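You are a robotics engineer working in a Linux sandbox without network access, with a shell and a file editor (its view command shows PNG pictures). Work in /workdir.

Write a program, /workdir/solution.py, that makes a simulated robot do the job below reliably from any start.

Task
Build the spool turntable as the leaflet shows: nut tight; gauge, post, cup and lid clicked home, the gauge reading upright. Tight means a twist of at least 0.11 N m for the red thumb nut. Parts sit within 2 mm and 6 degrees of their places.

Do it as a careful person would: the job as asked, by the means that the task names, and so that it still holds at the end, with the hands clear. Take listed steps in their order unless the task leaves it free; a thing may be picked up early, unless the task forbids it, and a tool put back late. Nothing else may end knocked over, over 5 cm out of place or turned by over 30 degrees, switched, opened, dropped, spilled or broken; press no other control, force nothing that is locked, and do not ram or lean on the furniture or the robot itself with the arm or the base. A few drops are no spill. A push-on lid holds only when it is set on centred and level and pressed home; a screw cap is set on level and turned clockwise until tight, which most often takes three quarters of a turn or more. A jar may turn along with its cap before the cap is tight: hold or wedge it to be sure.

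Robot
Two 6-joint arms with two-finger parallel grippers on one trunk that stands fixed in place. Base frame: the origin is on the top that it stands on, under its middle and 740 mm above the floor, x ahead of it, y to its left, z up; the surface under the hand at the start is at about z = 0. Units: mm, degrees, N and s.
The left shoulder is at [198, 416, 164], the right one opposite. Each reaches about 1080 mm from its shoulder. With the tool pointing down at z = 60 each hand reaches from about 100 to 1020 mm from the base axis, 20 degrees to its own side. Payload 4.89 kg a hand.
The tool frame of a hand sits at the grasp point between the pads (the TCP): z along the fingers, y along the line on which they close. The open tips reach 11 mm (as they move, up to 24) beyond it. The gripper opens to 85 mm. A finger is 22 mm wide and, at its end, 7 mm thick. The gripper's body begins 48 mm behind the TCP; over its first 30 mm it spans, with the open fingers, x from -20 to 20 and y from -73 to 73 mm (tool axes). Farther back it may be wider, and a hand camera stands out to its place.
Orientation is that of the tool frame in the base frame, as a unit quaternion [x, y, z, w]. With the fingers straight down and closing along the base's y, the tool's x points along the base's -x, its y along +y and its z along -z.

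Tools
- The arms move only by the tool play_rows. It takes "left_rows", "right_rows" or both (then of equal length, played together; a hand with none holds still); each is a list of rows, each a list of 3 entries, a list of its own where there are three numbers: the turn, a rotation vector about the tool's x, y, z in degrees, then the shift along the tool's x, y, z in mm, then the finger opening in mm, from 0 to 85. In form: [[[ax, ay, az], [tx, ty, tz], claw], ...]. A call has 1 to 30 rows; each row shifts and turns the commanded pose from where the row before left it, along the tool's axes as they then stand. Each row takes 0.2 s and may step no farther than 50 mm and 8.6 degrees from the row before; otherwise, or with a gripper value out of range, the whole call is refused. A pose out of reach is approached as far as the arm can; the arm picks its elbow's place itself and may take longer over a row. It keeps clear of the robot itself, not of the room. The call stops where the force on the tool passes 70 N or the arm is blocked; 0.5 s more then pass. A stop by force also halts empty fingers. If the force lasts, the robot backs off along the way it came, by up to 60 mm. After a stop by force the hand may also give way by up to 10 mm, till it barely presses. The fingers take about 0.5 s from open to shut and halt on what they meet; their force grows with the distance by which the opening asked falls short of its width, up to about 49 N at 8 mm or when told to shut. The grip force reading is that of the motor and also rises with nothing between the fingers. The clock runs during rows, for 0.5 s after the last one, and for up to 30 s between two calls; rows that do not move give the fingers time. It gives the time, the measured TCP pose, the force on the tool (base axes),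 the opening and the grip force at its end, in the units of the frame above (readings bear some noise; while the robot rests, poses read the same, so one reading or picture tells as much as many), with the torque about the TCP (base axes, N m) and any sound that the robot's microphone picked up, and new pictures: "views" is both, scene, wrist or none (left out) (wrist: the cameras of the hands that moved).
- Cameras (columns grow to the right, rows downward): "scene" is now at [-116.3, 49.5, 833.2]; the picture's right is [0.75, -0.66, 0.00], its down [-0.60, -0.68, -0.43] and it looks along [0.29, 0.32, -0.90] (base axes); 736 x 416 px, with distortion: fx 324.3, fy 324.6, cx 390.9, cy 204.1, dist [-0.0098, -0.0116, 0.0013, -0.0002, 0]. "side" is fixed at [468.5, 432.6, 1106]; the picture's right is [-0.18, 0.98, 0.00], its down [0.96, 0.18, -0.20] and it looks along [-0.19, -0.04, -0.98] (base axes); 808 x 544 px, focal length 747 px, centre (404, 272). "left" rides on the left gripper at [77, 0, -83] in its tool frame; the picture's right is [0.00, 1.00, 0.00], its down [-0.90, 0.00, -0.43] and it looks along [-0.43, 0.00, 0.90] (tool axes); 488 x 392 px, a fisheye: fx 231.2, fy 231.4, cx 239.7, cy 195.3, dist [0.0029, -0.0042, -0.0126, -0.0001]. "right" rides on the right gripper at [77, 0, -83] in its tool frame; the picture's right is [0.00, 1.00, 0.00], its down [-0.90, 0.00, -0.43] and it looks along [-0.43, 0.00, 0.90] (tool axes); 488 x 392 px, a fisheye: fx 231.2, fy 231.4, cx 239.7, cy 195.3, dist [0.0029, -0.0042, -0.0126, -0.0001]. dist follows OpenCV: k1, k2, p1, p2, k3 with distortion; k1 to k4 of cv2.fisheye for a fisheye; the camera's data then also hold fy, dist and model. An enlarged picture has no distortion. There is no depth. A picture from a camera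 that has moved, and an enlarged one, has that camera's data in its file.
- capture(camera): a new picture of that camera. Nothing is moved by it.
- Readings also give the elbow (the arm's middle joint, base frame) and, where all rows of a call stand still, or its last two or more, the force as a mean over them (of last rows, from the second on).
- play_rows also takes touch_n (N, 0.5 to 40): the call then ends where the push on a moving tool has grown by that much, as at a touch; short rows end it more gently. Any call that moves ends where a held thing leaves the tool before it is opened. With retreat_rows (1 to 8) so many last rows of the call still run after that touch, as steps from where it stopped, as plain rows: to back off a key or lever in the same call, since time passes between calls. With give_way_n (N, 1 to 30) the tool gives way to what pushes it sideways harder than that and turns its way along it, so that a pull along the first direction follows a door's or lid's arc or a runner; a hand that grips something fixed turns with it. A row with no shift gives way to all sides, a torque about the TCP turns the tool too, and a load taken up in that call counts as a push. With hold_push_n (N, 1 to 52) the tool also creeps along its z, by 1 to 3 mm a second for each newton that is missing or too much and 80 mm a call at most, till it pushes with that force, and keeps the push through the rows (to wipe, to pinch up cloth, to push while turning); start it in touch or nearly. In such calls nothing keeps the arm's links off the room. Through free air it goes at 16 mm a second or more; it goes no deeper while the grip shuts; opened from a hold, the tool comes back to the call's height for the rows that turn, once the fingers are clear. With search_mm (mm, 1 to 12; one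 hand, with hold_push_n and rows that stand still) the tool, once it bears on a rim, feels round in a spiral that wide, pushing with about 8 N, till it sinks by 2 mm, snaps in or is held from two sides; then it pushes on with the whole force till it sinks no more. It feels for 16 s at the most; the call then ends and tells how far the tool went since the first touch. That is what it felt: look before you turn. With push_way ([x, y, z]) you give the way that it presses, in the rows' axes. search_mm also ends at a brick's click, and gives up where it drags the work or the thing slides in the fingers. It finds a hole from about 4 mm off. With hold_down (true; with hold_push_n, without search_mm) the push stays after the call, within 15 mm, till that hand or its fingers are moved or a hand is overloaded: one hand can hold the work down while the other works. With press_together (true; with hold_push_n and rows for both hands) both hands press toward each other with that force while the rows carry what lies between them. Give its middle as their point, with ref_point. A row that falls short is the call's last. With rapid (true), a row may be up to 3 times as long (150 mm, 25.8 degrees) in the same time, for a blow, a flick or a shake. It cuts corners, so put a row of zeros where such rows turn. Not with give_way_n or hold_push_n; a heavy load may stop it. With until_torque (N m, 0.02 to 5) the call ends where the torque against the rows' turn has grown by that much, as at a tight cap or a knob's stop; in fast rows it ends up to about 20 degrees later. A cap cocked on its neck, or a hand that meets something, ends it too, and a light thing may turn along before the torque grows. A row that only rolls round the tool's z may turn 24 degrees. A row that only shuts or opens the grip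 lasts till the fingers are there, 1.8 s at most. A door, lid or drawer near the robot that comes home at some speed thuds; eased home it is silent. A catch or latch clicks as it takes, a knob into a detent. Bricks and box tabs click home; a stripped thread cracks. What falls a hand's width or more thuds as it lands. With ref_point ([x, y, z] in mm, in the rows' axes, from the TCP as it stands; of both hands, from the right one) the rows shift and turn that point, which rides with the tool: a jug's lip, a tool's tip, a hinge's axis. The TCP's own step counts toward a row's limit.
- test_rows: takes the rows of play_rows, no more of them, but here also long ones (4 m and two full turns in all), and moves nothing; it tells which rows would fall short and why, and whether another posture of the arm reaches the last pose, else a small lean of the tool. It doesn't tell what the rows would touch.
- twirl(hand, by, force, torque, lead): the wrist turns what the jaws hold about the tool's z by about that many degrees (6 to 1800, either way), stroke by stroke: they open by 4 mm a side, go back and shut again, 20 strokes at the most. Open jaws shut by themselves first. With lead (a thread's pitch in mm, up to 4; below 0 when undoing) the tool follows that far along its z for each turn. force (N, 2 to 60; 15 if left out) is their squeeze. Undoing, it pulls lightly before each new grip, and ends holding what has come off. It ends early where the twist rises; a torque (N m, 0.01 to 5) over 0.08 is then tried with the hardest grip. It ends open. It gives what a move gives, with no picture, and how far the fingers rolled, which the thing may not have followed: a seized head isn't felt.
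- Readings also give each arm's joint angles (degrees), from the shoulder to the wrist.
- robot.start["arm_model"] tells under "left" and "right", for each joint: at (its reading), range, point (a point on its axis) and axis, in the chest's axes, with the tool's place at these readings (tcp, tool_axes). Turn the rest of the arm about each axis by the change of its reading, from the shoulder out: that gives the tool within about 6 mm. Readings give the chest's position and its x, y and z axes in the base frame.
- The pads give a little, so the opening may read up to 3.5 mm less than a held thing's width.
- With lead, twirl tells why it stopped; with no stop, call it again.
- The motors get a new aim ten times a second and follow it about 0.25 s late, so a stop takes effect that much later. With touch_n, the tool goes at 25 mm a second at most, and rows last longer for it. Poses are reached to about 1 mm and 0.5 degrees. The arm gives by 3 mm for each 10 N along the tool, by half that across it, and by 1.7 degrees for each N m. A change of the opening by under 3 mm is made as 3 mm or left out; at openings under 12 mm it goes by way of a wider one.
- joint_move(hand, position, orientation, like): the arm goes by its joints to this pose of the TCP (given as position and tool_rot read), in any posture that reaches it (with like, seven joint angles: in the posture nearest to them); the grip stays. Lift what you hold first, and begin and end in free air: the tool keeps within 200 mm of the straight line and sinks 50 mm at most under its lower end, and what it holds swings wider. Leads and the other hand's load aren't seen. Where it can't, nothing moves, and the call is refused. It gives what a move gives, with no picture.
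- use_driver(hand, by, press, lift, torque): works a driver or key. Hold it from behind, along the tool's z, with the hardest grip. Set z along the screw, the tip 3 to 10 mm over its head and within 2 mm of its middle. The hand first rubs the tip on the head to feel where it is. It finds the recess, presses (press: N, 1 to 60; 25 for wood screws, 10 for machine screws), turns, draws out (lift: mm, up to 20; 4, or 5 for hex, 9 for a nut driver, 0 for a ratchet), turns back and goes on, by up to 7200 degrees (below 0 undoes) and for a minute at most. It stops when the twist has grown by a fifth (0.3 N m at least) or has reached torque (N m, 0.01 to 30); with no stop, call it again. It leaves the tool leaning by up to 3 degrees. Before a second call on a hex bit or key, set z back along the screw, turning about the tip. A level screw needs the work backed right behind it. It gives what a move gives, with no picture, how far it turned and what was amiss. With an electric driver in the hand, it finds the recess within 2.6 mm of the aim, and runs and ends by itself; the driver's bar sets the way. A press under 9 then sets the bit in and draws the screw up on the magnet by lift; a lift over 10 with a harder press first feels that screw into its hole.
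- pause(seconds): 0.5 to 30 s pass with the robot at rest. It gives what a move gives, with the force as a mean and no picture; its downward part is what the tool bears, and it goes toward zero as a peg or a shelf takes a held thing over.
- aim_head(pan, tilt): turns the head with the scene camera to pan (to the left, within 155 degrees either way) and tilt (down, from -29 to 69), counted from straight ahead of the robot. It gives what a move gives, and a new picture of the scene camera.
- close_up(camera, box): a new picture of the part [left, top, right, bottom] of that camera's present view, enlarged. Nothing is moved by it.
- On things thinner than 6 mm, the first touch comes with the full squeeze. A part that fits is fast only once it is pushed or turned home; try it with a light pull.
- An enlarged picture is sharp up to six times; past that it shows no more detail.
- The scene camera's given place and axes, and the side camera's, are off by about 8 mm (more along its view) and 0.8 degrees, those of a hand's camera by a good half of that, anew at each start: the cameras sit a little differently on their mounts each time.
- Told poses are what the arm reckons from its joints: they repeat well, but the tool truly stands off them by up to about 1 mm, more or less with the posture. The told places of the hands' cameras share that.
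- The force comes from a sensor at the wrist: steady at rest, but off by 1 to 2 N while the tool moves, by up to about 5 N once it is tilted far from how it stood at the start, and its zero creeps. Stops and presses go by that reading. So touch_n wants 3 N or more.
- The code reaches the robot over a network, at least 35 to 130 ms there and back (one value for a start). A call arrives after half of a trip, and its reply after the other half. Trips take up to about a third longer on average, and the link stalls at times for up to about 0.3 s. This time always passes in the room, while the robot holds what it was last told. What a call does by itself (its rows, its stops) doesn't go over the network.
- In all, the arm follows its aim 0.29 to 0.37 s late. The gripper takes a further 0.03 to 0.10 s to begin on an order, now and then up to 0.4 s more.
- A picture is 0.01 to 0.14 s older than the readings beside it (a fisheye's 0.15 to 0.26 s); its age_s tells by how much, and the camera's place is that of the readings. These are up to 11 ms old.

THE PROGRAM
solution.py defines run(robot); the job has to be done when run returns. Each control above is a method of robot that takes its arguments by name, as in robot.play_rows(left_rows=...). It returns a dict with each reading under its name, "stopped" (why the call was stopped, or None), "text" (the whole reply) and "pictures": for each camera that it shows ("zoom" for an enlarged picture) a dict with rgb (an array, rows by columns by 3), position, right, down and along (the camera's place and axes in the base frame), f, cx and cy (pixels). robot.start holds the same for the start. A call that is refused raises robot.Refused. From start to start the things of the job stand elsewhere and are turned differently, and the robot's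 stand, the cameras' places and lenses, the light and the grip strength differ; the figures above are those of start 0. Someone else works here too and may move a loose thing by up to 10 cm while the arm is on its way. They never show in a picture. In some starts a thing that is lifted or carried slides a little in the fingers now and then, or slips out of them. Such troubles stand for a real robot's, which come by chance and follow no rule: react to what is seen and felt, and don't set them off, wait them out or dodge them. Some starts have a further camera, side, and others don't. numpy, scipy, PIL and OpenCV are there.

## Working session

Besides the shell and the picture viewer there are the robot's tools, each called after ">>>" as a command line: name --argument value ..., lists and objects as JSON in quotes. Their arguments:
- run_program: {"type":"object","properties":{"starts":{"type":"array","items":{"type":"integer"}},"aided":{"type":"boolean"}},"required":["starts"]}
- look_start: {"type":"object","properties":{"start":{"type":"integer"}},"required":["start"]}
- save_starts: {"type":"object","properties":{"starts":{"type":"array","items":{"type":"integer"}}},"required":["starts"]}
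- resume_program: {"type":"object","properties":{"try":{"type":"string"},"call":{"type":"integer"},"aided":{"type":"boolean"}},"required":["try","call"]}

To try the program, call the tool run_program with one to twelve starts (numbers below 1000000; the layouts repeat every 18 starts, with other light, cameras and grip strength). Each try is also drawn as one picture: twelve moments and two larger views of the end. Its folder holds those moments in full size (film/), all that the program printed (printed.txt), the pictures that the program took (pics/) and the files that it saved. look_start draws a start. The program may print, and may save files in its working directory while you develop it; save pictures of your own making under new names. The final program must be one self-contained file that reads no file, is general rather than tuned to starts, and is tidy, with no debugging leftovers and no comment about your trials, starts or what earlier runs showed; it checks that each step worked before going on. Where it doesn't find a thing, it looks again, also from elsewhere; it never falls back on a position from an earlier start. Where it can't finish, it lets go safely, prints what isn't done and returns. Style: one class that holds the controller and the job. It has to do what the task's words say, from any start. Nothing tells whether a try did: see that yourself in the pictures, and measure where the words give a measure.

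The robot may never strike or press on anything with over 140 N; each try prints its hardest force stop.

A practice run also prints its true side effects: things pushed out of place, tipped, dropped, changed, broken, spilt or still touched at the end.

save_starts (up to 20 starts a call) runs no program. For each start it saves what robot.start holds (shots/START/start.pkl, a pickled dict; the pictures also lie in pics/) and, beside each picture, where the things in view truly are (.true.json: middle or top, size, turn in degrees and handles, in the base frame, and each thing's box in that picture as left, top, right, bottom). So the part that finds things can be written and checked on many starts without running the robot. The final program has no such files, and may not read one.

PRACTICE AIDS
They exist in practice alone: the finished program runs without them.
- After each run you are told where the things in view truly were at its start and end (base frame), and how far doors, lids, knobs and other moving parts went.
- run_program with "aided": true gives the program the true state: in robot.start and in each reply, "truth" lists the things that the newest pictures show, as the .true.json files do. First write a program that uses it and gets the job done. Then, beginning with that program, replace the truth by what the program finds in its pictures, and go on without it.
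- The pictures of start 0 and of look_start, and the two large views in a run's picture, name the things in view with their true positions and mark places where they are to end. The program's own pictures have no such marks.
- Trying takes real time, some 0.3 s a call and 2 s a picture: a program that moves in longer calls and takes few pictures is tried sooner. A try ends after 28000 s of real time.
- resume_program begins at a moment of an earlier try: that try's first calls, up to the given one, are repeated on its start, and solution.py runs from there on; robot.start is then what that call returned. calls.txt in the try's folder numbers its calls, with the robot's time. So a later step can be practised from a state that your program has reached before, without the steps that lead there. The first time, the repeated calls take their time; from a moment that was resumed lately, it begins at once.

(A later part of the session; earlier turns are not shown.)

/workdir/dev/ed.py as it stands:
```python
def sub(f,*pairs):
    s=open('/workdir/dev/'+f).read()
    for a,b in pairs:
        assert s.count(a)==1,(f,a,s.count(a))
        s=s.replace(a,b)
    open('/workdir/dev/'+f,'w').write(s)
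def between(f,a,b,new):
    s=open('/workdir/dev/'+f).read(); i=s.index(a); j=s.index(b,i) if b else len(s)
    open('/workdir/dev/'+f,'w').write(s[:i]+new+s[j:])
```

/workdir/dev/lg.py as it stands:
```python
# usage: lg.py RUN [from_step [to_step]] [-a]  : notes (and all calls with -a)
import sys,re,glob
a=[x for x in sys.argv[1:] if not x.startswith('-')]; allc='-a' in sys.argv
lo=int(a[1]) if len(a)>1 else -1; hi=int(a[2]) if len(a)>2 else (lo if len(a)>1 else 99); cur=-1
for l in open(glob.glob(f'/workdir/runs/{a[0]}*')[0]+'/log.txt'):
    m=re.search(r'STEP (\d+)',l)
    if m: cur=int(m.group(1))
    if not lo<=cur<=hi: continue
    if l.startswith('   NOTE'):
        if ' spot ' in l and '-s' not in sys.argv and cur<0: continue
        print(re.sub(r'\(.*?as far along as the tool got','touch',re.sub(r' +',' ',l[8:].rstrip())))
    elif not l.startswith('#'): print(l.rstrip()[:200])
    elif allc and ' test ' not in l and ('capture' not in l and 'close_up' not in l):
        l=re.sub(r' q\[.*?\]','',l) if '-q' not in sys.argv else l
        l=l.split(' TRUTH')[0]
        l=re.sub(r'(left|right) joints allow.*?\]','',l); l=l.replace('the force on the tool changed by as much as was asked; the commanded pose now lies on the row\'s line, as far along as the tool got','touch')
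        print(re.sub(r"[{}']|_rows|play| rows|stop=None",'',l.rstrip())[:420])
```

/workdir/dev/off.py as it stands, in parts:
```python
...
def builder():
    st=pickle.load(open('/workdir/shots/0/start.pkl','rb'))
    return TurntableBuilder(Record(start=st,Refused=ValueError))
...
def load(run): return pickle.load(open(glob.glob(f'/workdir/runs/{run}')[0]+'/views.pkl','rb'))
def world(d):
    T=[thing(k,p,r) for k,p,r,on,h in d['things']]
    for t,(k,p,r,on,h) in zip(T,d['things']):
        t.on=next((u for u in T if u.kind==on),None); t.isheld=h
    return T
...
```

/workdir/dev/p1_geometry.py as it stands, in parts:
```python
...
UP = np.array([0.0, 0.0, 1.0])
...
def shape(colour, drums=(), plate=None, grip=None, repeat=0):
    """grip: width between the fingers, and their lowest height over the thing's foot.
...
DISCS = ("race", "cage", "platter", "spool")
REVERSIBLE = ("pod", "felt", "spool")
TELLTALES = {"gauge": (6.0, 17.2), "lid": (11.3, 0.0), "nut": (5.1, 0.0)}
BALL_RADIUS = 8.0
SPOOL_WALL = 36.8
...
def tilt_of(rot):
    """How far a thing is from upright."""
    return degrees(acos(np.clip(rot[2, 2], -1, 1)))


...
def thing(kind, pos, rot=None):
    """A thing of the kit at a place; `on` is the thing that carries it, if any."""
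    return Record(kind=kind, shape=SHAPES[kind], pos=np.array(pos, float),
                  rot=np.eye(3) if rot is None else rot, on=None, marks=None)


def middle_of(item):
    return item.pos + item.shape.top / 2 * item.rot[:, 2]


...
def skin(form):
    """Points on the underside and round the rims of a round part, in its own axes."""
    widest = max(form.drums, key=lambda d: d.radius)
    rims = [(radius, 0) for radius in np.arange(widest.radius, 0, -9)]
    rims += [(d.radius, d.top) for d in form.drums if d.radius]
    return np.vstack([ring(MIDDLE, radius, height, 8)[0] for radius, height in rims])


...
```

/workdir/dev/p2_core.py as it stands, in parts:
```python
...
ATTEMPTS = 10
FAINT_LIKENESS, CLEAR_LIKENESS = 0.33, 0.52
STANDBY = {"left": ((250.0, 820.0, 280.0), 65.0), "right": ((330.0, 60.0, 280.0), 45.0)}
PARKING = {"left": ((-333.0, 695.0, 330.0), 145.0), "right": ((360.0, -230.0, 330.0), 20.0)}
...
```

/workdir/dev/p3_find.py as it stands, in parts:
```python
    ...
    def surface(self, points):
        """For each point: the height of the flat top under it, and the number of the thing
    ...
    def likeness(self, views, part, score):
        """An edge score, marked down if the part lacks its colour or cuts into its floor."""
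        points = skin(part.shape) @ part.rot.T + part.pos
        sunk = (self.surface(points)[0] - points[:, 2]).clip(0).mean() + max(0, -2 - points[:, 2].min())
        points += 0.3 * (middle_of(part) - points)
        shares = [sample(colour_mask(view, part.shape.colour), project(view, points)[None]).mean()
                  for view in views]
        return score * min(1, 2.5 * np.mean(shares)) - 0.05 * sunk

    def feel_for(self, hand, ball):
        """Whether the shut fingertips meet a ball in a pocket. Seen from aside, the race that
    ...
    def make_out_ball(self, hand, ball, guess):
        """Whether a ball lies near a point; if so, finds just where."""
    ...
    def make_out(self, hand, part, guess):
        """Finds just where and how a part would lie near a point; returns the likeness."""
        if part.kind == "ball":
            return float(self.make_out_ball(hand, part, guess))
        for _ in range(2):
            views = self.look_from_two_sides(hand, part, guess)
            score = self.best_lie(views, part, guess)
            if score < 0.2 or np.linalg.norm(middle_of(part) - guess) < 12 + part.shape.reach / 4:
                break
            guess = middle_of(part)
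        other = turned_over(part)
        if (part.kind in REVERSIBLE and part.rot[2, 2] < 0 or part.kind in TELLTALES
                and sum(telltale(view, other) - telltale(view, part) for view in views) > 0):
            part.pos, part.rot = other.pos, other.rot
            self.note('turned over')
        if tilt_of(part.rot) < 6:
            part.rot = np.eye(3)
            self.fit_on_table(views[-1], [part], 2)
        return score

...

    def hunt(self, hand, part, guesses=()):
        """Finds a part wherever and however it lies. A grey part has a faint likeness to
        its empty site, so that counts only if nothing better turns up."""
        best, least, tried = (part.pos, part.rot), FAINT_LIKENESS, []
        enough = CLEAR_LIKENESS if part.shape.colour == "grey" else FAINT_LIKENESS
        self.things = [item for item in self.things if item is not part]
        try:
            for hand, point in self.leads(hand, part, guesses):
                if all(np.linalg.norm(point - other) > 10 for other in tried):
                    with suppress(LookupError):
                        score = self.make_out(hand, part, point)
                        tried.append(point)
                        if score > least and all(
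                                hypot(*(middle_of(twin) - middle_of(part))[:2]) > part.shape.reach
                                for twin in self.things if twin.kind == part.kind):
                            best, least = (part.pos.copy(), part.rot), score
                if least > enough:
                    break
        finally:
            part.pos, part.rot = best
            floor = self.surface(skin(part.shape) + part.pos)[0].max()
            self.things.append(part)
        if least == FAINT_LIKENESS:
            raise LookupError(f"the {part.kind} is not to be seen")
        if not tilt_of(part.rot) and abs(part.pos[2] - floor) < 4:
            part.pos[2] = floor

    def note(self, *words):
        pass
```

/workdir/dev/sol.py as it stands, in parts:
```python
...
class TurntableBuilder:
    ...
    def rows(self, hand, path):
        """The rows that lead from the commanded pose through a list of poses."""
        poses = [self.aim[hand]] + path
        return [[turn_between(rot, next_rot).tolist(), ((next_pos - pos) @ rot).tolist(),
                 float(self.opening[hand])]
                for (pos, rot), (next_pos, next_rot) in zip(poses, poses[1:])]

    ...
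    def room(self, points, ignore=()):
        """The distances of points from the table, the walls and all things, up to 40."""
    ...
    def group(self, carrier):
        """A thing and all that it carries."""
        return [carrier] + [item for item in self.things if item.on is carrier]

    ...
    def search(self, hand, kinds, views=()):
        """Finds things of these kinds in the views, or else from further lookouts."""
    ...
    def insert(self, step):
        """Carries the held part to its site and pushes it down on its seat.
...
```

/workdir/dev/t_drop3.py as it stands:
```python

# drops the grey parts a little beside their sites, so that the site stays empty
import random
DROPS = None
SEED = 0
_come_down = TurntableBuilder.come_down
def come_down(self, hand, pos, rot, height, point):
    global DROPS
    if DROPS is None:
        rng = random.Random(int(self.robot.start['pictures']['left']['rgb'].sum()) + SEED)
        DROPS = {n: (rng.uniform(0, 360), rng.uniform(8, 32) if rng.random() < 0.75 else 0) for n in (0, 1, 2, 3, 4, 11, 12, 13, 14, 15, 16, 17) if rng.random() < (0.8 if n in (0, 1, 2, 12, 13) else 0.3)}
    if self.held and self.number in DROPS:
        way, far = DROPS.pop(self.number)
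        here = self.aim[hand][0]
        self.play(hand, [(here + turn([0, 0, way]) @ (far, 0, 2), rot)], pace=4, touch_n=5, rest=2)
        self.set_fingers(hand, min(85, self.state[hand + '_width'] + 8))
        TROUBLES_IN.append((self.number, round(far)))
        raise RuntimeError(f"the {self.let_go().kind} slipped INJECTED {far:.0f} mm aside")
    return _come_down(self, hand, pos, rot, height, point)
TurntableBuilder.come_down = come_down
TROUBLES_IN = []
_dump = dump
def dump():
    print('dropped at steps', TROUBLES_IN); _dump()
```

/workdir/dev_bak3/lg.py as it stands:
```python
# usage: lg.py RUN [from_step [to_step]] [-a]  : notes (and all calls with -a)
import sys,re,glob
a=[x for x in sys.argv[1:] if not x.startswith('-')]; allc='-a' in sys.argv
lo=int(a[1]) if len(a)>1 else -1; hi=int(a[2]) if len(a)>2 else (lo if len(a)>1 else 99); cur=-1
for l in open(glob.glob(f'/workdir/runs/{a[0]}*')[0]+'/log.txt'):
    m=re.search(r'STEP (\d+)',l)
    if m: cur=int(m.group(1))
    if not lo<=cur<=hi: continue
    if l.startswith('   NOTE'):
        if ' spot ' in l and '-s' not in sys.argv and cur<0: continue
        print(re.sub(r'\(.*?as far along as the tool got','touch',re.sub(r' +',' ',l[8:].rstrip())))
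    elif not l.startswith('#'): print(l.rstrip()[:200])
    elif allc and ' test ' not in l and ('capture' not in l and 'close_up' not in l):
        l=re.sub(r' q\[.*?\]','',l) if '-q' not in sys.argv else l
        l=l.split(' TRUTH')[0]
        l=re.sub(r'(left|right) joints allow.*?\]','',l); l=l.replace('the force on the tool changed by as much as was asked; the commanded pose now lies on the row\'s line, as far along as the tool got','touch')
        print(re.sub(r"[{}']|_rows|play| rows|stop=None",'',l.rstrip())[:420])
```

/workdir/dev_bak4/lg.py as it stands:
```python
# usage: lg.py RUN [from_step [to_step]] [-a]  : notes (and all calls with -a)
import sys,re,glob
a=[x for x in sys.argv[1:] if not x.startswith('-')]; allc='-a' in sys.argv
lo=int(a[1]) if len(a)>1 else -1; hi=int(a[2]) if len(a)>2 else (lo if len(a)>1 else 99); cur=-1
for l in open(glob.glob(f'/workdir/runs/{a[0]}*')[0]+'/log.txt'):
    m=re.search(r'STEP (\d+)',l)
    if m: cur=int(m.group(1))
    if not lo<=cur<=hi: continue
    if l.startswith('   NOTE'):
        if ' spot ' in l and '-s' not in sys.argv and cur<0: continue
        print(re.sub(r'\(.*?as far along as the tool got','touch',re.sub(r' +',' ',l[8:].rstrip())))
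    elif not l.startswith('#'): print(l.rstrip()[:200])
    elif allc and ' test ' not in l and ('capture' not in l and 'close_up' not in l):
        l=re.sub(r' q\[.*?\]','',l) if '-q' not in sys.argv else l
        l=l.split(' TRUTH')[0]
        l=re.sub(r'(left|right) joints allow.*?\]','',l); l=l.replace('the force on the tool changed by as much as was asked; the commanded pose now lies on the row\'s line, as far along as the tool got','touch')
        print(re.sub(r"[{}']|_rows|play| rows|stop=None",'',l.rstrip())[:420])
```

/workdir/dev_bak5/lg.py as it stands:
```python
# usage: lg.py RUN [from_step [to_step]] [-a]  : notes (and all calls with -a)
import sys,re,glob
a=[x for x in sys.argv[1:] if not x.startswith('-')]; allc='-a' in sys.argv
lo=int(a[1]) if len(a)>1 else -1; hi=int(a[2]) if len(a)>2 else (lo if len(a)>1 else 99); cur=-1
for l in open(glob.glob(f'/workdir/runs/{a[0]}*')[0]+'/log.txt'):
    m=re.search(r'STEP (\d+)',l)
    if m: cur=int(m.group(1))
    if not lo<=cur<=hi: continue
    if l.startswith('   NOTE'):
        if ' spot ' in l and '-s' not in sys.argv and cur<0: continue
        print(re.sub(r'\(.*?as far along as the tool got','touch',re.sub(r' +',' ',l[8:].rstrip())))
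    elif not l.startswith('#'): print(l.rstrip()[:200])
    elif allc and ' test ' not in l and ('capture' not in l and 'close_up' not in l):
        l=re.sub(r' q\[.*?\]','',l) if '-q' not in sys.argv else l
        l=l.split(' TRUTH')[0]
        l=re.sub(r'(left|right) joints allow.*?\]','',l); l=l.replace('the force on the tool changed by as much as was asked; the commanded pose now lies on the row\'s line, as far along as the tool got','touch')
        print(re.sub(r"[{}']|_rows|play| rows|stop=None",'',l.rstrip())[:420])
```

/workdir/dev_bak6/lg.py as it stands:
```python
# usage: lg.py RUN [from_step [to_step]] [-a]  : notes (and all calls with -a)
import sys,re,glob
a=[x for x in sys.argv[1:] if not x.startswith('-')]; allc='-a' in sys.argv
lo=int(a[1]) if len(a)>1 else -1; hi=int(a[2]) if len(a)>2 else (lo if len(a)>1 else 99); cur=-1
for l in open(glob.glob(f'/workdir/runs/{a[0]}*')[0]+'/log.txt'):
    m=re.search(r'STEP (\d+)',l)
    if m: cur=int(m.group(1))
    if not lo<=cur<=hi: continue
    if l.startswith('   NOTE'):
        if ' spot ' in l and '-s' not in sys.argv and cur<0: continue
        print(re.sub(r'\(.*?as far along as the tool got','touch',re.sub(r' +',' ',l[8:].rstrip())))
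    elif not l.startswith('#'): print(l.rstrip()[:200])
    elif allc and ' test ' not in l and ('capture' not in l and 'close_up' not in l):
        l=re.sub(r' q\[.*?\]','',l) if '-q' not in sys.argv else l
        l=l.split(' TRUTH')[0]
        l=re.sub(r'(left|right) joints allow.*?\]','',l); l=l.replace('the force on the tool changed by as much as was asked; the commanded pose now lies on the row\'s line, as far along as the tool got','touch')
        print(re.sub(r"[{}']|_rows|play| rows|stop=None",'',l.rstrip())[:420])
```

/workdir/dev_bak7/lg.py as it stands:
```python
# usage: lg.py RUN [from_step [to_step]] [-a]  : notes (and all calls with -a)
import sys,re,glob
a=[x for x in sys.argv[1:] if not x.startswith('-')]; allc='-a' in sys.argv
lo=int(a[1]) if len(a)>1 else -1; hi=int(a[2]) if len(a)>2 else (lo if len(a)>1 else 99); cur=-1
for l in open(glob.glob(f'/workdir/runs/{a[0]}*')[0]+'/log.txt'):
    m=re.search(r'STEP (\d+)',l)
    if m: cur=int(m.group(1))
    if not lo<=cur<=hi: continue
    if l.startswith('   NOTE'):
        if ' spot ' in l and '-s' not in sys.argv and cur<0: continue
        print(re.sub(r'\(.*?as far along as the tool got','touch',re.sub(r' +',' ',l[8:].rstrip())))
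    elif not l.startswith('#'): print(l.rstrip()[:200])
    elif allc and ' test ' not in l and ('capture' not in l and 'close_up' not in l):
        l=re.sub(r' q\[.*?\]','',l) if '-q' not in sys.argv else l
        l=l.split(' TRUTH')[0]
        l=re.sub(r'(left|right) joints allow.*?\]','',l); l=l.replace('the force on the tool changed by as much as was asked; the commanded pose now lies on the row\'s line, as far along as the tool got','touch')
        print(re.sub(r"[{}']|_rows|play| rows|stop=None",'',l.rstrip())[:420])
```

```bash
cd /workdir/dev && python3 lg.py 052_start119 0 | grep -v stranger | cut -c1-190 | head -110; grep -o "desiccant pod\[20[^]]*\]y[-0-9.]*t[0-9]*" ../runs/052_start119/log.txt | uniq -c | tail -4
```

```text
#76 137s STEP 0 pod
#80 157s base 0.38 [ 0.86 -1.19 0.24] [250.31 422.73 0. ] -95.85
#80 157s plan pod (90, -20) 7.06
#84 165s sight pod 0.66 True [-0.39 1.82 0. ] -0.0
#88 172s grip pod 25.2 46.0 [ 0.6 -1.1 0. ] [0.09 0.09 1.03]
#89 172s sight pod 0.53 True [-0.02 0.19 0. ] -0.0
#90 172s marks 609 0.74
#93 180s in hand 0.84 0.83 [ 0.04 -0. -0.03] -0.01 25.2
#94 180s base 0.47 [-0.28 0.18 -0.1 ] [250.5 423.02 0. ] -95.94
#95 180s support 0.26 [-0.22 0.48 -0.08] [250.52 423.56 0. ] -95.94
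#98 183s in hand 0.84 0.84 [ 0.11 0. -0.05] -0.09 25.2
#100 186s TROUBLE the pod slipped INJECTED 20 mm aside
 at mount_next:2000 > insert:1787 > come_down:2146 RuntimeError
#106 194s base 0.36 [ 0.47 -0.73 0.13] [250.05 422.81 0. ] -95.88
#109 198s outlook left -40
#115 208s made out pod 0.12 [209.62 527.57 18.8 ] [-0.02 -0.74 0.67] [(0.12, 50), (0.07, 120), (0.05, 120), (0.05, 60), (0.02, 100)]
#119 222s TROUBLE the left hand fell short
 at mount_next:1984 > recover:1947 > hunt:1369 > make_out:1326 > look_from_two_sides:1285 > face:1148 > travel:872 > glide:782 RuntimeError
#126 229s base 0.36 [0.12 0.01 0.03] [249.92 422.82 0. ] -95.83
#129 233s outlook left -40
#135 242s made out pod 0.12 [210.55 528.34 15.03] [-0.04 -0.76 0.65] [(0.12, 50), (0.11, 50), (0.07, 90), (0.05, 100), (0.05, 60)]
#141 259s made out pod 0.29 [209.65 518.61 13.86] [ 0.08 -0.02 1. ] [(0.29, 0), (0.12, 60), (0.1, 40), (0.09, 120), (0.08, 120)]
#147 274s made out pod 0.13 [193.7 496.97 41.48] [ 0.49 0.68 -0.55] [(0.13, 120), (0.12, 60), (0.11, 90), (0.1, 60), (0.06, 120)]
#147 274s turned over
#154 294s made out pod 0.34 [197.33 447.14 28.86] [ 0.19 0.98 -0.02] [(0.34, 90), (0.33, 90), (0.12, 40), (0.07, 80), (0.06, 100)]
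#154 294s turned over
#162 315s made out pod 0.0 [172.48 332.24 33.7 ] [-0.85 -0.5 -0.17] [(0.0, 100), (-0.0, 80), (-0.13, 120), (-0.26, 130), (-0.39, 80)]
#162 315s turned over
#168 332s made out pod 0.05 [100.99 338.54 16.69] [-0.04 0.73 0.68] [(0.05, 50), (0.01, 100), (0.0, 20), (0.0, 10), (-0.08, 50)]
#174 349s made out pod 0.43 [197.16 448.02 26.73] [0.19 0.98 0.04] [(0.43, 90), (0.42, 90), (0.29, 90), (0.27, 80), (0.21, 100)]
#180 365s made out pod 0.43 [197.28 447.55 26.1 ] [0.19 0.98 0. ] [(0.43, 90), (0.42, 90), (0.4, 90), (0.22, 90), (0.13, 90)]
#184 378s outlook left 50
#191 392s made out pod 0.0 [111.43 374.1 17.01] [ 0.91 -0.4 0.14] [(0.0, 110), (0.0, 90), (0.0, 80), (0.0, 70), (0.0, 50)]
#194 406s outlook left (380, 450, 0)
#202 425s made out pod 0.0 [484.84 237.86 5.94] [-0.04 0.02 1. ] [(0.01, 50), (0.0, 120), (0.0, 110), (0.0, 90), (0.0, 80)]
#210 453s made out pod 0.02 [521.74 234.94 30.58] [-0.03 0.86 0.51] [(0.02, 60), (0.0, 100), (0.0, 90), (0.0, 80), (0.0, 60)]
#219 484s made out pod 0.14 [413.84 283. 23.23] [0.5 0.03 0.86] [(0.14, 30), (0.07, 50), (0.03, 90), (0.02, 50), (0.01, 100)]
#225 505s made out pod 0.0 [436.46 286.93 15.02] [ 0.46 -0.86 0.23] [(0.0, 110), (0.0, 100), (0.0, 80), (0.0, 70), (0.0, 60)]
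#231 521s made out pod 0.31 [433.55 304.51 1.79] [-0.24 0.11 0.97] [(0.31, 20), (0.24, 110), (0.22, 90), (0.21, 90), (0.17, 20)]
#237 536s made out pod 0.45 [458.94 328.29 20.71] [-0.83 -0.52 0.2 ] [(0.45, 80), (0.34, 100), (0.31, 100), (0.31, 70), (0.3, 70)]
#245 557s made out pod -0.62 [ 76.98 212.01 8.36] [ 0.97 0.07 -0.21] [(-0.62, 100), (-0.64, 80), (-0.77, 40), (-0.82, 30), (-0.97, 60)]
#245 557s turned over
#249 574s outlook left (130, 760, 30)
#256 587s made out pod 0.23 [408.63 526.8 18.8 ] [-0.19 -0.36 0.91] [(0.23, 20), (0.17, 40), (0.12, 90), (0.11, 70), (0.11, 60)]
#262 603s made out pod 0.32 [431.01 503.18 16.84] [-0.18 0.04 0.98] [(0.32, 10), (0.29, 20), (0.27, 20), (0.26, 50), (0.26, 10)]
#266 618s outlook left (390, 720, 0)
#274 634s made out pod 0.39 [197.29 447.51 24.85] [0.2 0.98 0.04] [(0.39, 90), (0.37, 90), (0.35, 90), (0.32, 90), (0.26, 90)]
#280 654s made out pod 0.08 [242.53 514.37 23.95] [-0.61 -0.15 0.78] [(0.08, 40), (0.07, 40), (0.07, 20), (0.06, 20), (0.05, 40)]
#286 673s made out pod 0.11 [117.35 451.59 15.32] [ 0.23 -0.06 0.97] [(0.11, 10), (0.07, 10), (0.06, 30), (0.06, 10), (0.03, 110)]
#291 690s outlook left (250, 850, 90)
#295 698s outlook left (480, 820, 20)
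#303 714s made out pod 0.34 [407.67 613.67 14.54] [-0.04 1. 0. ] [(0.34, 90), (0.33, 90), (0.32, 100), (0.29, 70), (0.24, 30)]
#309 729s made out pod 0.41 [406.44 653.76 12.7 ] [ 0.03 -1. 0.03] [(0.41, 90), (0.37, 90), (0.35, 110), (0.32, 70), (0.24, 110)]
#315 744s made out pod 0.23 [407.97 577.67 17.48] [-0.22 0.57 0.79] [(0.23, 40), (0.18, 50), (0.18, 30), (0.17, 30), (0.15, 100)]
#321 759s made out pod 0.44 [405.22 577.48 7. ] [0.53 0.04 0.85] [(0.44, 30), (0.35, 70), (0.33, 80), (0.29, 30), (0.27, 110)]
#327 778s made out pod 0.24 [401.78 679.52 1.32] [-0.11 0.09 0.99] [(0.24, 10), (0.2, 30), (0.18, 40), (0.17, 30), (0.14, 20)]
#333 793s made out pod 0.27 [417.21 701.29 15.2 ] [-0.28 -0.93 0.23] [(0.27, 80), (0.26, 110), (0.26, 80), (0.26, 60), (0.25, 90)]
#349 836s outlook right -40
#353 845s outlook right (320, 290, 50)
#358 855s outlook right (130, 130, 0)
#365 870s made out pod 0.27 [261.47 -86.42 8.87] [-0.34 0.01 0.94] [(0.27, 20), (0.26, 20), (0.24, 20), (0.14, 80), (0.05, 30)]
#372 890s made out pod 0.28 [260.96 -86.86 10.26] [-0.37 0. 0.93] [(0.28, 20), (0.07, 80), (0.07, 40), (0.05, 80), (0.04, 110)]
#380 912s made out pod 0.0 [-132.3 -72.45 7.17] [ 0.4 -0.18 0.9 ] [(-0.0, 120), (0.0, 110), (0.0, 100), (0.0, 90), (0.0, 80)]
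#387 933s made out pod 0.19 [-76.54 -24.76 12.38] [-0.49 0.21 0.85] [(0.19, 50), (0.19, 30), (0.19, 20), (0.18, 20), (0.15, 90)]
#394 957s made out pod -0.1 [128.86 -94.7 4.48] [-0.45 -0.48 0.75] [(-0.1, 40), (-0.16, 90), (-0.26, 20), (-0.27, 90), (-0.34, 120)]
#401 978s made out pod 0.0 [-113.82 -74.26 26.24] [-0.04 0.57 0.82] [(0.0, 110), (0.0, 100), (0.0, 90), (0.0, 80), (0.0, 60)]
#408 1001s made out pod 0.0 [181.2 -82.51 11.63] [ 0.21 -0.45 0.87] [(0.0, 30), (-0.01, 80), (-0.13, 80), (-0.16, 20), (-0.19, 50)]
#413 1018s outlook right (380, 130, 0)
#420 1033s made out pod 0.27 [263.69 -89.17 12.14] [ 0.27 -0.35 0.9 ] [(0.27, 30), (0.13, 20), (0.08, 80), (0.0, 90), (0.0, 40)]
#426 1052s made out pod 0.3 [262.22 -89.46 12.12] [ 0.17 -0.37 0.91] [(0.3, 20), (0.27, 20), (0.08, 100), (0.08, 90), (0.05, 100)]
#429 1066s outlook right (250, 60, 90)
#436 1081s made out pod 0.26 [262.07 -87.06 7.81] [-0.43 -0.02 0.9 ] [(0.26, 30), (0.14, 0), (0.12, 30), (0.1, 90), (0.09, 90)]
#442 1100s made out pod 0.28 [260.99 -85.81 10.01] [-0.37 -0.03 0.93] [(0.28, 20), (0.2, 20), (0.05, 70), (0.05, 30), (0.03, 10)]
#446 1116s outlook right (480, 60, 30)
#446 1116s TROUBLE no way to grip the pod
 at mount_next:1984 > recover:1958 > take_up:1927 LookupError
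#459 1147s base 0.39 [-0.12 -0.09 -0.03] [250.05 422.73 0. ] -95.84
#462 1153s outlook left (380, 450, 0)
#468 1162s made out pod 0.38 [453.09 328.64 12.78] [-0.69 -0.5 0.53] [(0.38, 60), (0.33, 30), (0.2, 80), (0.0, 90), (0.0, 60)]
#476 1182s made out pod 0.34 [205.23 486.53 28.4 ] [-0.19 -0.98 0.01] [(0.34, 90), (0.33, 90), (0.32, 90), (0.3, 90), (0.23, 90)]
#484 1207s made out pod 0.0 [541.27 250.29 8.71] [-0.23 -0.44 0.87] [(0.0, 100), (0.0, 90), (0.0, 80), (0.0, 70), (0.0, 60)]
#875 1225s TROUBLE no way to grip the pod
 at mount_next:1984 > recover:1958 > take_up:1927 LookupError
#885 1357s base 0.39 [-0.02 -0.17 -0.01] [250.07 422.56 0. ] -95.79
#888 1363s outlook left (380, 450, 0)
#898 1384s outlook left (390, 720, 0)
#906 1401s made out pod 0.06 [242.86 522.83 18.52] [-0.3 0.22 0.93] [(0.06, 20), (0.05, 50), (0.05, 10), (0.04, 90), (0.03, 90)]
#912 1419s made out pod 0.23 [415.51 482.74 18.02] [-0.06 0.55 0.83] [(0.23, 30), (0.21, 20), (0.2, 10), (0.17, 50), (0.13, 30)]
#918 1436s made out pod 0.38 [425.8 514.29 20.13] [-0.22 -0.3 0.93] [(0.38, 20), (0.37, 50), (0.36, 120), (0.36, 30), (0.33, 20)]
#924 1452s made out pod 0.23 [408.41 618.37 14.06] [-0.21 0.92 0.33] [(0.23, 70), (0.22, 20), (0.17, 40), (0.16, 90), (0.16, 50)]
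      1 desiccant pod[209.0, 499.0, 57.0]y-166.0t0
    191 desiccant pod[201.0, 468.0, 25.0]y169.0t90
```

View /workdir/runs/052_start119/film.png

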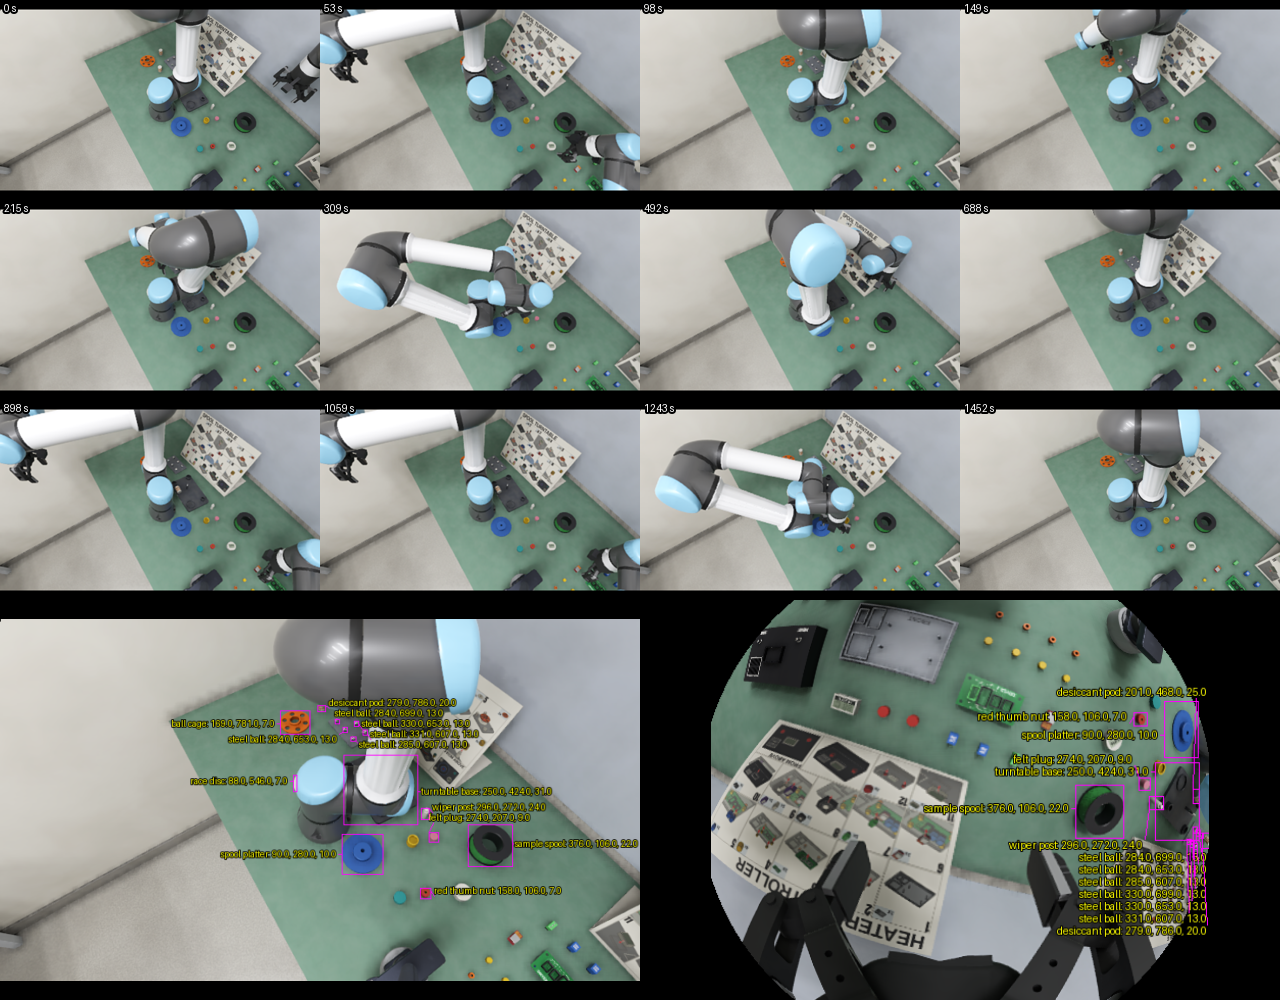

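```bash
cd /workdir/dev && sed -n '/^def gaps/,/^def line/p' p1_geometry.py && cat > /tmp/g3.py <<'E'
import sys; sys.path.insert(0,'/workdir/dev')
from off import *
b=builder(); rows=[]
for run in sorted(glob.glob('/workdir/runs/049*')+glob.glob('/workdir/runs/05[012]*')):
    V=pickle.load(open(run+'/views.pkl','rb')); T=np.array([v['t'] for v in V])
    truth=None; trouble=False
    for l in open(run+'/log.txt'):
        if 'STEP' in l: trouble=False
        if 'TROUBLE' in l: trouble=True
        m=re.search(r'(\d+)s made out (pod|gauge|post|race|spool) (-?[\d.]+) \[([^\]]*)\] \[([^\]]*)\]',l)
        if not m or float(m.group(3))<0.33: continue
        t,kind,score=int(m.group(1)),m.group(2),float(m.group(3)); pos=np.array(m.group(4).split(),float); ax=np.array(m.group(5).split(),float)
        d=V[np.abs(T-t).argmin()]; b.things=world(d); b.walls=np.array([900,1200.])
        rot=Rotation.align_vectors([ax],[UP])[0].as_matrix(); p=thing(kind,pos,rot)
        r=b.room(skin(p.shape)@rot.T+pos)
        rows.append((kind,score,'ghost' if not trouble and '051' in run else '',run[-12:],t,middle_of(p).round(),round(tilt_of(rot)),round(float(r.min()),1),round(float((r<-1.5).mean()),2)))
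for r in sorted(rows,key=lambda r:r[:2]):
    if r[1]<0.58 or r[7]<-3: print(*r)
print(len(rows))
E
python3 /tmp/g3.py
```

```text
def gaps(item, points):
    """The distances of points from a thing; below 0 inside it."""
    local = (points - item.pos) @ item.rot
    solids = [(np.linalg.norm(local[..., :2] - d.at, axis=-1) - d.radius, d)
              for d in item.shape.drums if d.radius]
    plate = item.shape.plate
    if plate:
        edge = np.abs(local[..., :2]) - plate.half + plate.corner
        solids.append((np.linalg.norm(np.maximum(edge, 0), axis=-1)
                       + np.minimum(edge.max(-1), 0) - plate.corner, plate))
    nearest = np.inf
    for beside, solid in solids:
        over = np.maximum(local[..., 2] - solid.top, solid.bottom - local[..., 2])
        outside = np.hypot(np.maximum(beside, 0), np.maximum(over, 0))
        nearest = np.minimum(nearest, outside + np.minimum(np.maximum(beside, over), 0))
    return nearest


def ring(at, radius, height, step):
    """Points round a level circle, with their tangents."""
    angle = np.linspace(0, 2 * np.pi, max(12, int(2 * np.pi * radius / step)), endpoint=False)
    c, s = np.cos(angle), np.sin(angle)
    return np.c_[at[0] + radius * c, at[1] + radius * s, 0 * c + height], np.c_[-s, c, 0 * c]


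def skin(form):
    """Points on the underside and round the rims of a round part, in its own axes."""
    widest = max(form.drums, key=lambda d: d.radius)
    rims = [(radius, 0) for radius in np.arange(widest.radius, 0, -9)]
    rims += [(d.radius, d.top) for d in form.drums if d.radius]
    return np.vstack([ring(MIDDLE, radius, height, 8)[0] for radius, height in rims])


def line(first, second, step):
gauge 0.33 ghost 051_start117 488 [230. 342.  10.] 176 -2.6 0.27
gauge 0.33  052_start118 660 [236. 364.  26.] 114 -4.4 0.11
gauge 0.41 ghost 051_start111 377 [261. 347.  10.] 178 -2.2 0.18
gauge 0.41  052_start108 423 [265. 349.  10.] 178 -1.9 0.12
gauge 0.43 ghost 051_start108 432 [265. 350.   9.] 177 -2.3 0.29
gauge 0.43 ghost 051_start113 331 [343. 370.  10.] 178 -2.1 0.11
gauge 0.43 ghost 051_start122 356 [207. 341.   9.] 176 -2.5 0.32
gauge 0.45  052_start115 533 [242. 349.  10.] 178 -2.2 0.16
gauge 0.49 ghost 051_start114 468 [289. 360.   9.] 178 -2.1 0.2
pod 0.33  052_start113 211 [269. 524.  36.] 27 -6.0 0.43
pod 0.34  052_start113 229 [267. 522.  40.] 25 -5.9 0.32
pod 0.34  052_start119 294 [201. 467.  28.] 91 3.3 0.0
pod 0.34  052_start119 714 [407. 634.  15.] 90 -18.2 0.64
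pod 0.34  052_start119 1182 [201. 467.  29.] 89 3.6 0.0
pod 0.35  052_start108 222 [274. 512.  34.] 25 -5.8 0.44
pod 0.36 ghost 051_start108 177 [274. 513.  34.] 24 -5.5 0.4
pod 0.37 ghost 051_start122 207 [196. 509.  27.] 5 -6.0 0.5
pod 0.38  052_start119 1162 [439. 319.  23.] 58 -36.5 0.88
pod 0.38  052_start119 1436 [421. 508.  39.] 22 -24.9 0.69
pod 0.39  052_start119 634 [201. 467.  26.] 88 0.1 0.0
pod 0.4  052_start115 274 [332. 515.  30.] 33 -5.8 0.38
pod 0.41 ghost 051_start122 256 [290. 504.  35.] 30 -6.0 0.38
pod 0.41  052_start119 729 [407. 634.  13.] 88 -18.1 0.65
pod 0.43  052_start119 349 [201. 468.  28.] 88 2.0 0.0
pod 0.43  052_start119 365 [201. 467.  26.] 90 1.3 0.0
pod 0.44  052_start115 293 [330. 515.  34.] 31 -5.8 0.44
pod 0.44  052_start119 759 [416. 578.  24.] 32 -21.0 0.67
pod 0.45  052_start119 536 [442. 318.  25.] 78 -37.5 0.92
pod 0.55  049_start125 362 [321. 617.  16.] 88 0.6 0.0
pod 0.55  050_start119 206 [210. 519.  32.] 2 -5.0 0.25
pod 0.56  049_start123 384 [344. 574.  13.] 90 0.1 0.0
pod 0.57  052_start118 255 [186. 420.  13.] 90 0.5 0.0
pod 0.57  052_start122 452 [200. 509.  35.] 108 -5.9 0.11
pod 0.61  050_start119 296 [310. 509.  32.] 0 -4.2 0.33
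pod 0.63  052_start118 443 [366. 502.  35.] 68 -5.4 0.17
pod 0.67  050_start113 213 [270. 528.  31.] 1 -4.4 0.17
pod 0.67  050_start113 378 [369. 512.  32.] 0 -3.9 0.17
pod 0.68  051_start108 352 [375. 502.  32.] 0 -4.6 0.17
pod 0.69  050_start110 228 [190. 525.  31.] 1 -4.3 0.17
pod 0.69  052_start113 446 [369. 513.  32.] 0 -4.3 0.17
pod 0.7  050_start121 224 [325. 528.  32.] 1 -4.3 0.26
pod 0.7  051_start108 238 [275. 517.  32.] 0 -4.2 0.33
pod 0.7  051_start117 410 [329. 502.  32.] 1 -4.8 0.17
pod 0.7  052_start122 638 [293. 516.  35.] 70 -5.8 0.17
pod 0.71  051_start117 232 [229. 510.  32.] 1 -4.5 0.17
pod 0.72  050_start121 315 [425. 518.  32.] 2 -4.9 0.25
pod 0.73  051_start111 231 [249. 516.  32.] 2 -4.9 0.25
pod 0.75  051_start114 237 [243. 520.  35.] 13 -4.8 0.58
pod 0.76  050_start116 259 [387. 497.  32.] 1 -4.4 0.24
pod 0.76  050_start124 626 [316. 504.  32.] 0 -4.0 0.17
pod 0.84  050_start124 540 [216. 499.  32.] 1 -4.1 0.17
post 0.34 ghost 051_start108 1662 [331. 324.  35.] 27 -2.0 0.08
post 0.35  049_start123 1850 [375. 352.  23.] 80 7.9 0.0
spool 0.38  051_start117 2052 [273. 439.  58.] 0 -0.4 0.0
spool 0.44  051_start122 2032 [262. 430.  58.] 0 -2.2 0.01
spool 0.49  051_start111 2187 [298. 442.  58.] 0 -0.7 0.0
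spool 0.57  050_start119 1726 [267. 436.  57.] 1 -2.1 0.01
160
```

```bash
cd /workdir/dev && python3 - <<'E'
from ed import sub, between
between('p3_find.py','    def hunt(self','    def note(self','''    def hunt(self, hand, part, guesses=()):
        """Finds a part wherever and however it lies."""
        last, tried = (part.pos, part.rot), []
        self.things = [item for item in self.things if item is not part]
        try:
            for hand, point in self.leads(hand, part, guesses):
                if all(np.linalg.norm(point - other) > 10 for other in tried):
                    with suppress(LookupError):
                        if self.make_out(hand, part, point) and all(
                                hypot(*(middle_of(twin) - middle_of(part))[:2]) > part.shape.reach
                                for twin in self.things if twin.kind == part.kind):
                            floor = self.surface(skin(part.shape) + part.pos)[0].max()
                            if not tilt_of(part.rot) and abs(part.pos[2] - floor) < 4:
                                part.pos[2] = floor
                            return
                        tried.append(point)
            raise LookupError(f"the {part.kind} is not to be seen")
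        except self.troubles:
            part.pos, part.rot = last
            raise
        finally:
            self.things.append(part)

''')
sub('p3_find.py',
('''        """Finds just where and how a part would lie near a point; returns the likeness."""
        if part.kind == "ball":
            return float(self.make_out_ball(hand, part, guess))
''','''        """Whether a part lies near a point; if so, finds just where and how. Some parts look
        a little like their empty sites, so where they cut into a thing the likeness must be clear."""
        if part.kind == "ball":
            return self.make_out_ball(hand, part, guess)
'''),
("        return score\n\n    def leads","""        cutting = self.room(skin(part.shape) @ part.rot.T + part.pos).min() < -1
        return score > (0.52 if cutting and part.kind in LIKE_THEIR_SITES else 0.33)

    def leads"""))
sub('p2_core.py',("FAINT_LIKENESS, CLEAR_LIKENESS = 0.33, 0.52\n",""))
sub('p1_geometry.py',('REVERSIBLE = ("pod", "felt", "spool")\n','REVERSIBLE = ("pod", "felt", "spool")\nLIKE_THEIR_SITES = ("pod", "gauge", "post")\n'))
E
./build.sh t_rec.py t_run.py t_drop3.py; python3 lg.py 052_start118 14 | grep -v "stranger\|outlook\| base " | cut -c1-170 | head -60;  python3 lg.py 052_start122 0 | grep -v "stranger\|outlook\| base " | cut -c1-170 | head -30
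```

```text
#971 2034s STEP 14 cup
#971 2034s plan cup (60, 0) 4.16
#974 2040s sight cup 0.64 True [0.92 1.99 0. ] -0.0
#978 2047s grip cup 30.0 38.9 [0.4 1. 0.4] [ 0.35 -0.21 -0.14]
#979 2047s sight cup 0.46 True [-0.1 -0.04 0. ] -0.0
#980 2047s marks 823 0.69
#984 2057s in hand 0.98 0.98 [-0.07 0. 0.07] 0.04 30.0
#986 2057s support 0.75 [-0.6 0.28 -0. ] [322.11 332.94 12. ] -96.61
#989 2060s in hand 0.93 0.93 [-0.1 -0. 0.07] 0.09 30.0
#991 2064s TROUBLE the cup slipped INJECTED 14 mm aside
 at mount_next:2000 > insert:1787 > come_down:2146 RuntimeError
#1007 2089s made out cup 0.0 [316.22 325.73 29.28] [0.03 0.04 1. ] [(0.02, 130), (0.02, 120), (0.01, 70), (0.0, 180), (0.0, 170)]
#1013 2106s made out cup 0.33 [283.23 331.18 27.19] [ 0.39 0.19 -0.9 ] [(0.33, 150), (0.2, 140), (0.09, 90), (0.04, 80), (0.04, 40)]
#1019 2127s made out cup 0.68 [281.99 331.18 32.6 ] [-0.01 -0.01 -1. ] [(0.68, 180), (0.67, 180), (0.66, 180), (0.61, 180), (0.54, 180)]
#1019 2127s take up right -20.88 25.0 41.04
#1026 2154s grip cup 30.0 38.9 [-1. 2. -1.] [0.54 0.28 0.48]
#1030 2166s put down [304.72 203.12 21.5 ] -60.0 [ 0.58 -0.22 -0.24]
#1047 2197s made out cup 0.74 [283.84 188.63 15.01] [0.87 0.48 0.03] [(0.74, 90), (0.72, 90), (0.7, 90), (0.27, 110), (0.26, 100)]
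#1047 2197s take up right 29.02 -60.0 8.86
#1053 2219s grip cup 30.0 38.7 [ 3.5 4. -2.9] [-0.13 0.31 0.1 ]
#1057 2229s put down [292.12 187.09 26.73] 25.0 [0.28 0.81 0.03]
#1074 2259s made out cup 0.57 [299.89 201.49 20.81] [ 0. -0. -1.] [(0.57, 180), (0.56, 180), (0.45, 0), (0.44, 0), (0.26, 90)]
#1074 2259s take up right -16.38 -60.0 37.92
#1081 2286s grip cup 30.0 38.5 [ 2.8 1.8 -0.6] [-0.45 0.01 0.72]
#1085 2298s put down [296.58 193.88 27.99] 30.0 [-0.88 -0.28 0.17]
#1102 2328s made out cup 0.7 [300.84 198.7 15.21] [0.5 0.87 0.01] [(0.7, 90), (0.62, 90), (0.5, 90), (0.49, 90), (0.25, 90)]
#1102 2328s take up right 60.14 -50.0 11.43
#1108 2350s grip cup 29.5 38.8 [ 2.2 4.9 -2.5] [ 1.24 0.39 -0.53]
#1108 2350s TROUBLE the cup could not be stood up
 at mount_next:1984 > recover:1959 RuntimeError
#1113 2361s put down [293.57 186.93 27.72] 30.0 [ 0.23 0.07 -0.56]
#1131 2392s made out cup 0.71 [300.76 199.92 -0.12] [-0. -0. 1.] [(0.71, 0), (0.57, 180), (0.56, 180), (0.36, 140), (0.33, 140)]
#1131 2392s plan cup (60, 0) 4.11
#1136 2408s placed 0.64 True [-0.66 0.87 0. ] 0.0
#1137 2408s placed 0.66 True [-0.31 1.69 -0.96] 0.0
#1137 2408s plan cup (60, 0) 4.11
#1141 2417s sight cup 0.64 True [ 0.04 -0.13 0. ] -0.0
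#1145 2424s grip cup 29.5 39.1 [-0.7 1.9 0.2] [0.41 0.22 0.26]
#1146 2424s sight cup 0.43 True [-0.15 0.05 0. ] -0.0
#1147 2424s marks 759 0.71
#1151 2436s in hand 0.94 0.94 [-0.06 -0. -0.01] 0.12 29.5
#1153 2436s support 0.76 [-0.32 0.13 -0. ] [322.03 332.78 12. ] -96.64
#1156 2439s in hand 0.88 0.88 [-0.08 0. 0.03] 0.11 29.5
#1159 2444s lowered stopped in row 7 touch 1.3 [0. 1.8 0.9]
#1160 2446s pressed 12 {} 0.1 [-1.4 -0.7 12.2] False
#1161 2449s pressed 25 {} 0.1 [-3.4 -5.4 26. ] False
#1162 2451s pressed 38 {} 13.2 [-2.2 -0.7 29.5] True
#1162 2451s inserted -12.1 True
#1167 2457s placed 0.6 True [-0.09 0.12 -0.19] 0.0
#76 145s STEP 0 pod
#80 164s plan pod (90, -20) 7.31
#84 173s sight pod 0.71 True [0.68 1.56 0. ] -0.0
#88 180s grip pod 0.0 32.4 [ 0.4 -0.8 0.7] [ 0.79 -0.23 0.54]
#88 180s TROUBLE the fingers did not close on the pod
 at mount_next:1999 > pick:1744 > grasp:1671 RuntimeError
#105 209s made out pod 0.01 [223.12 705.32 27.04] [ 0.48 -0.27 0.83] [(0.01, 30), (0.0, 120), (0.0, 90), (0.0, 80), (0.0, 60)]
#111 228s made out pod 0.74 [266.61 748.21 0.41] [ 0.01 -0. 1. ] [(0.74, 0), (0.37, 20), (0.36, 30), (0.31, 30), (0.19, 90)]
#111 228s plan pod (75, -20) 7.3
#120 249s plan pod (75, -20) 7.3
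#125 259s sight pod 0.75 True [-0.01 0.2 0. ] -0.0
#129 266s grip pod 25.5 39.8 [ 0.5 -0.7 0.8] [-0.57 0.2 0.14]
#130 266s sight pod 0.7 True [-0.63 0.36 0. ] -0.0
#131 266s marks 672 0.81
#135 275s in hand 0.83 0.83 [ 0.08 0. -0.11] -0.02 25.5
#137 275s support 0.5 [-0.41 0.13 -0.15] [242.77 416.86 0. ] -89.88
#139 278s TROUBLE the pod slipped out of the fingers
 at mount_next:2000 > insert:1782 > take_aim:1774 > travel:872 > glide:770 > play:761 RuntimeError
#154 298s made out pod 0.17 [183.89 511.06 15.56] [ 0.7 -0.29 0.65] [(0.17, 50), (0.16, 50), (0.05, 50), (0.03, 50), (-0.03, 60)]
#178 319s made out pod 0.64 [264.81 497.77 25.98] [-0.99 0.12 0.01] [(0.64, 90), (0.63, 90), (0.6, 90), (0.59, 90), (0.34, 10)]
#178 319s take up left 172.9 30.0 9.23
#184 340s grip pod 25.2 39.8 [ 0.9 -0.3 0.2] [0.03 0.51 0.28]
#188 353s put down [181.04 651.61 23.67] -60.0 [ 0.36 0.09 -0.61]
#204 381s made out pod 0.75 [201.36 640.64 0.46] [ 0. -0. 1.] [(0.75, 0), (0.74, 0), (0.44, 10), (0.43, 20), (0.35, 30)]
#204 381s plan pod (60, -30) 8.47
#212 400s plan pod (60, -30) 8.47
#216 408s sight pod 0.86 True [ 0.31 -0.05 0. ] -0.0
#220 415s grip pod 25.5 40.5 [ 0.9 -0.9 1. ] [ 0.23 -0.2 -0.34]
#221 415s sight pod 0.83 True [0.22 0.14 0. ] -0.0
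#222 415s marks 276 0.87
```

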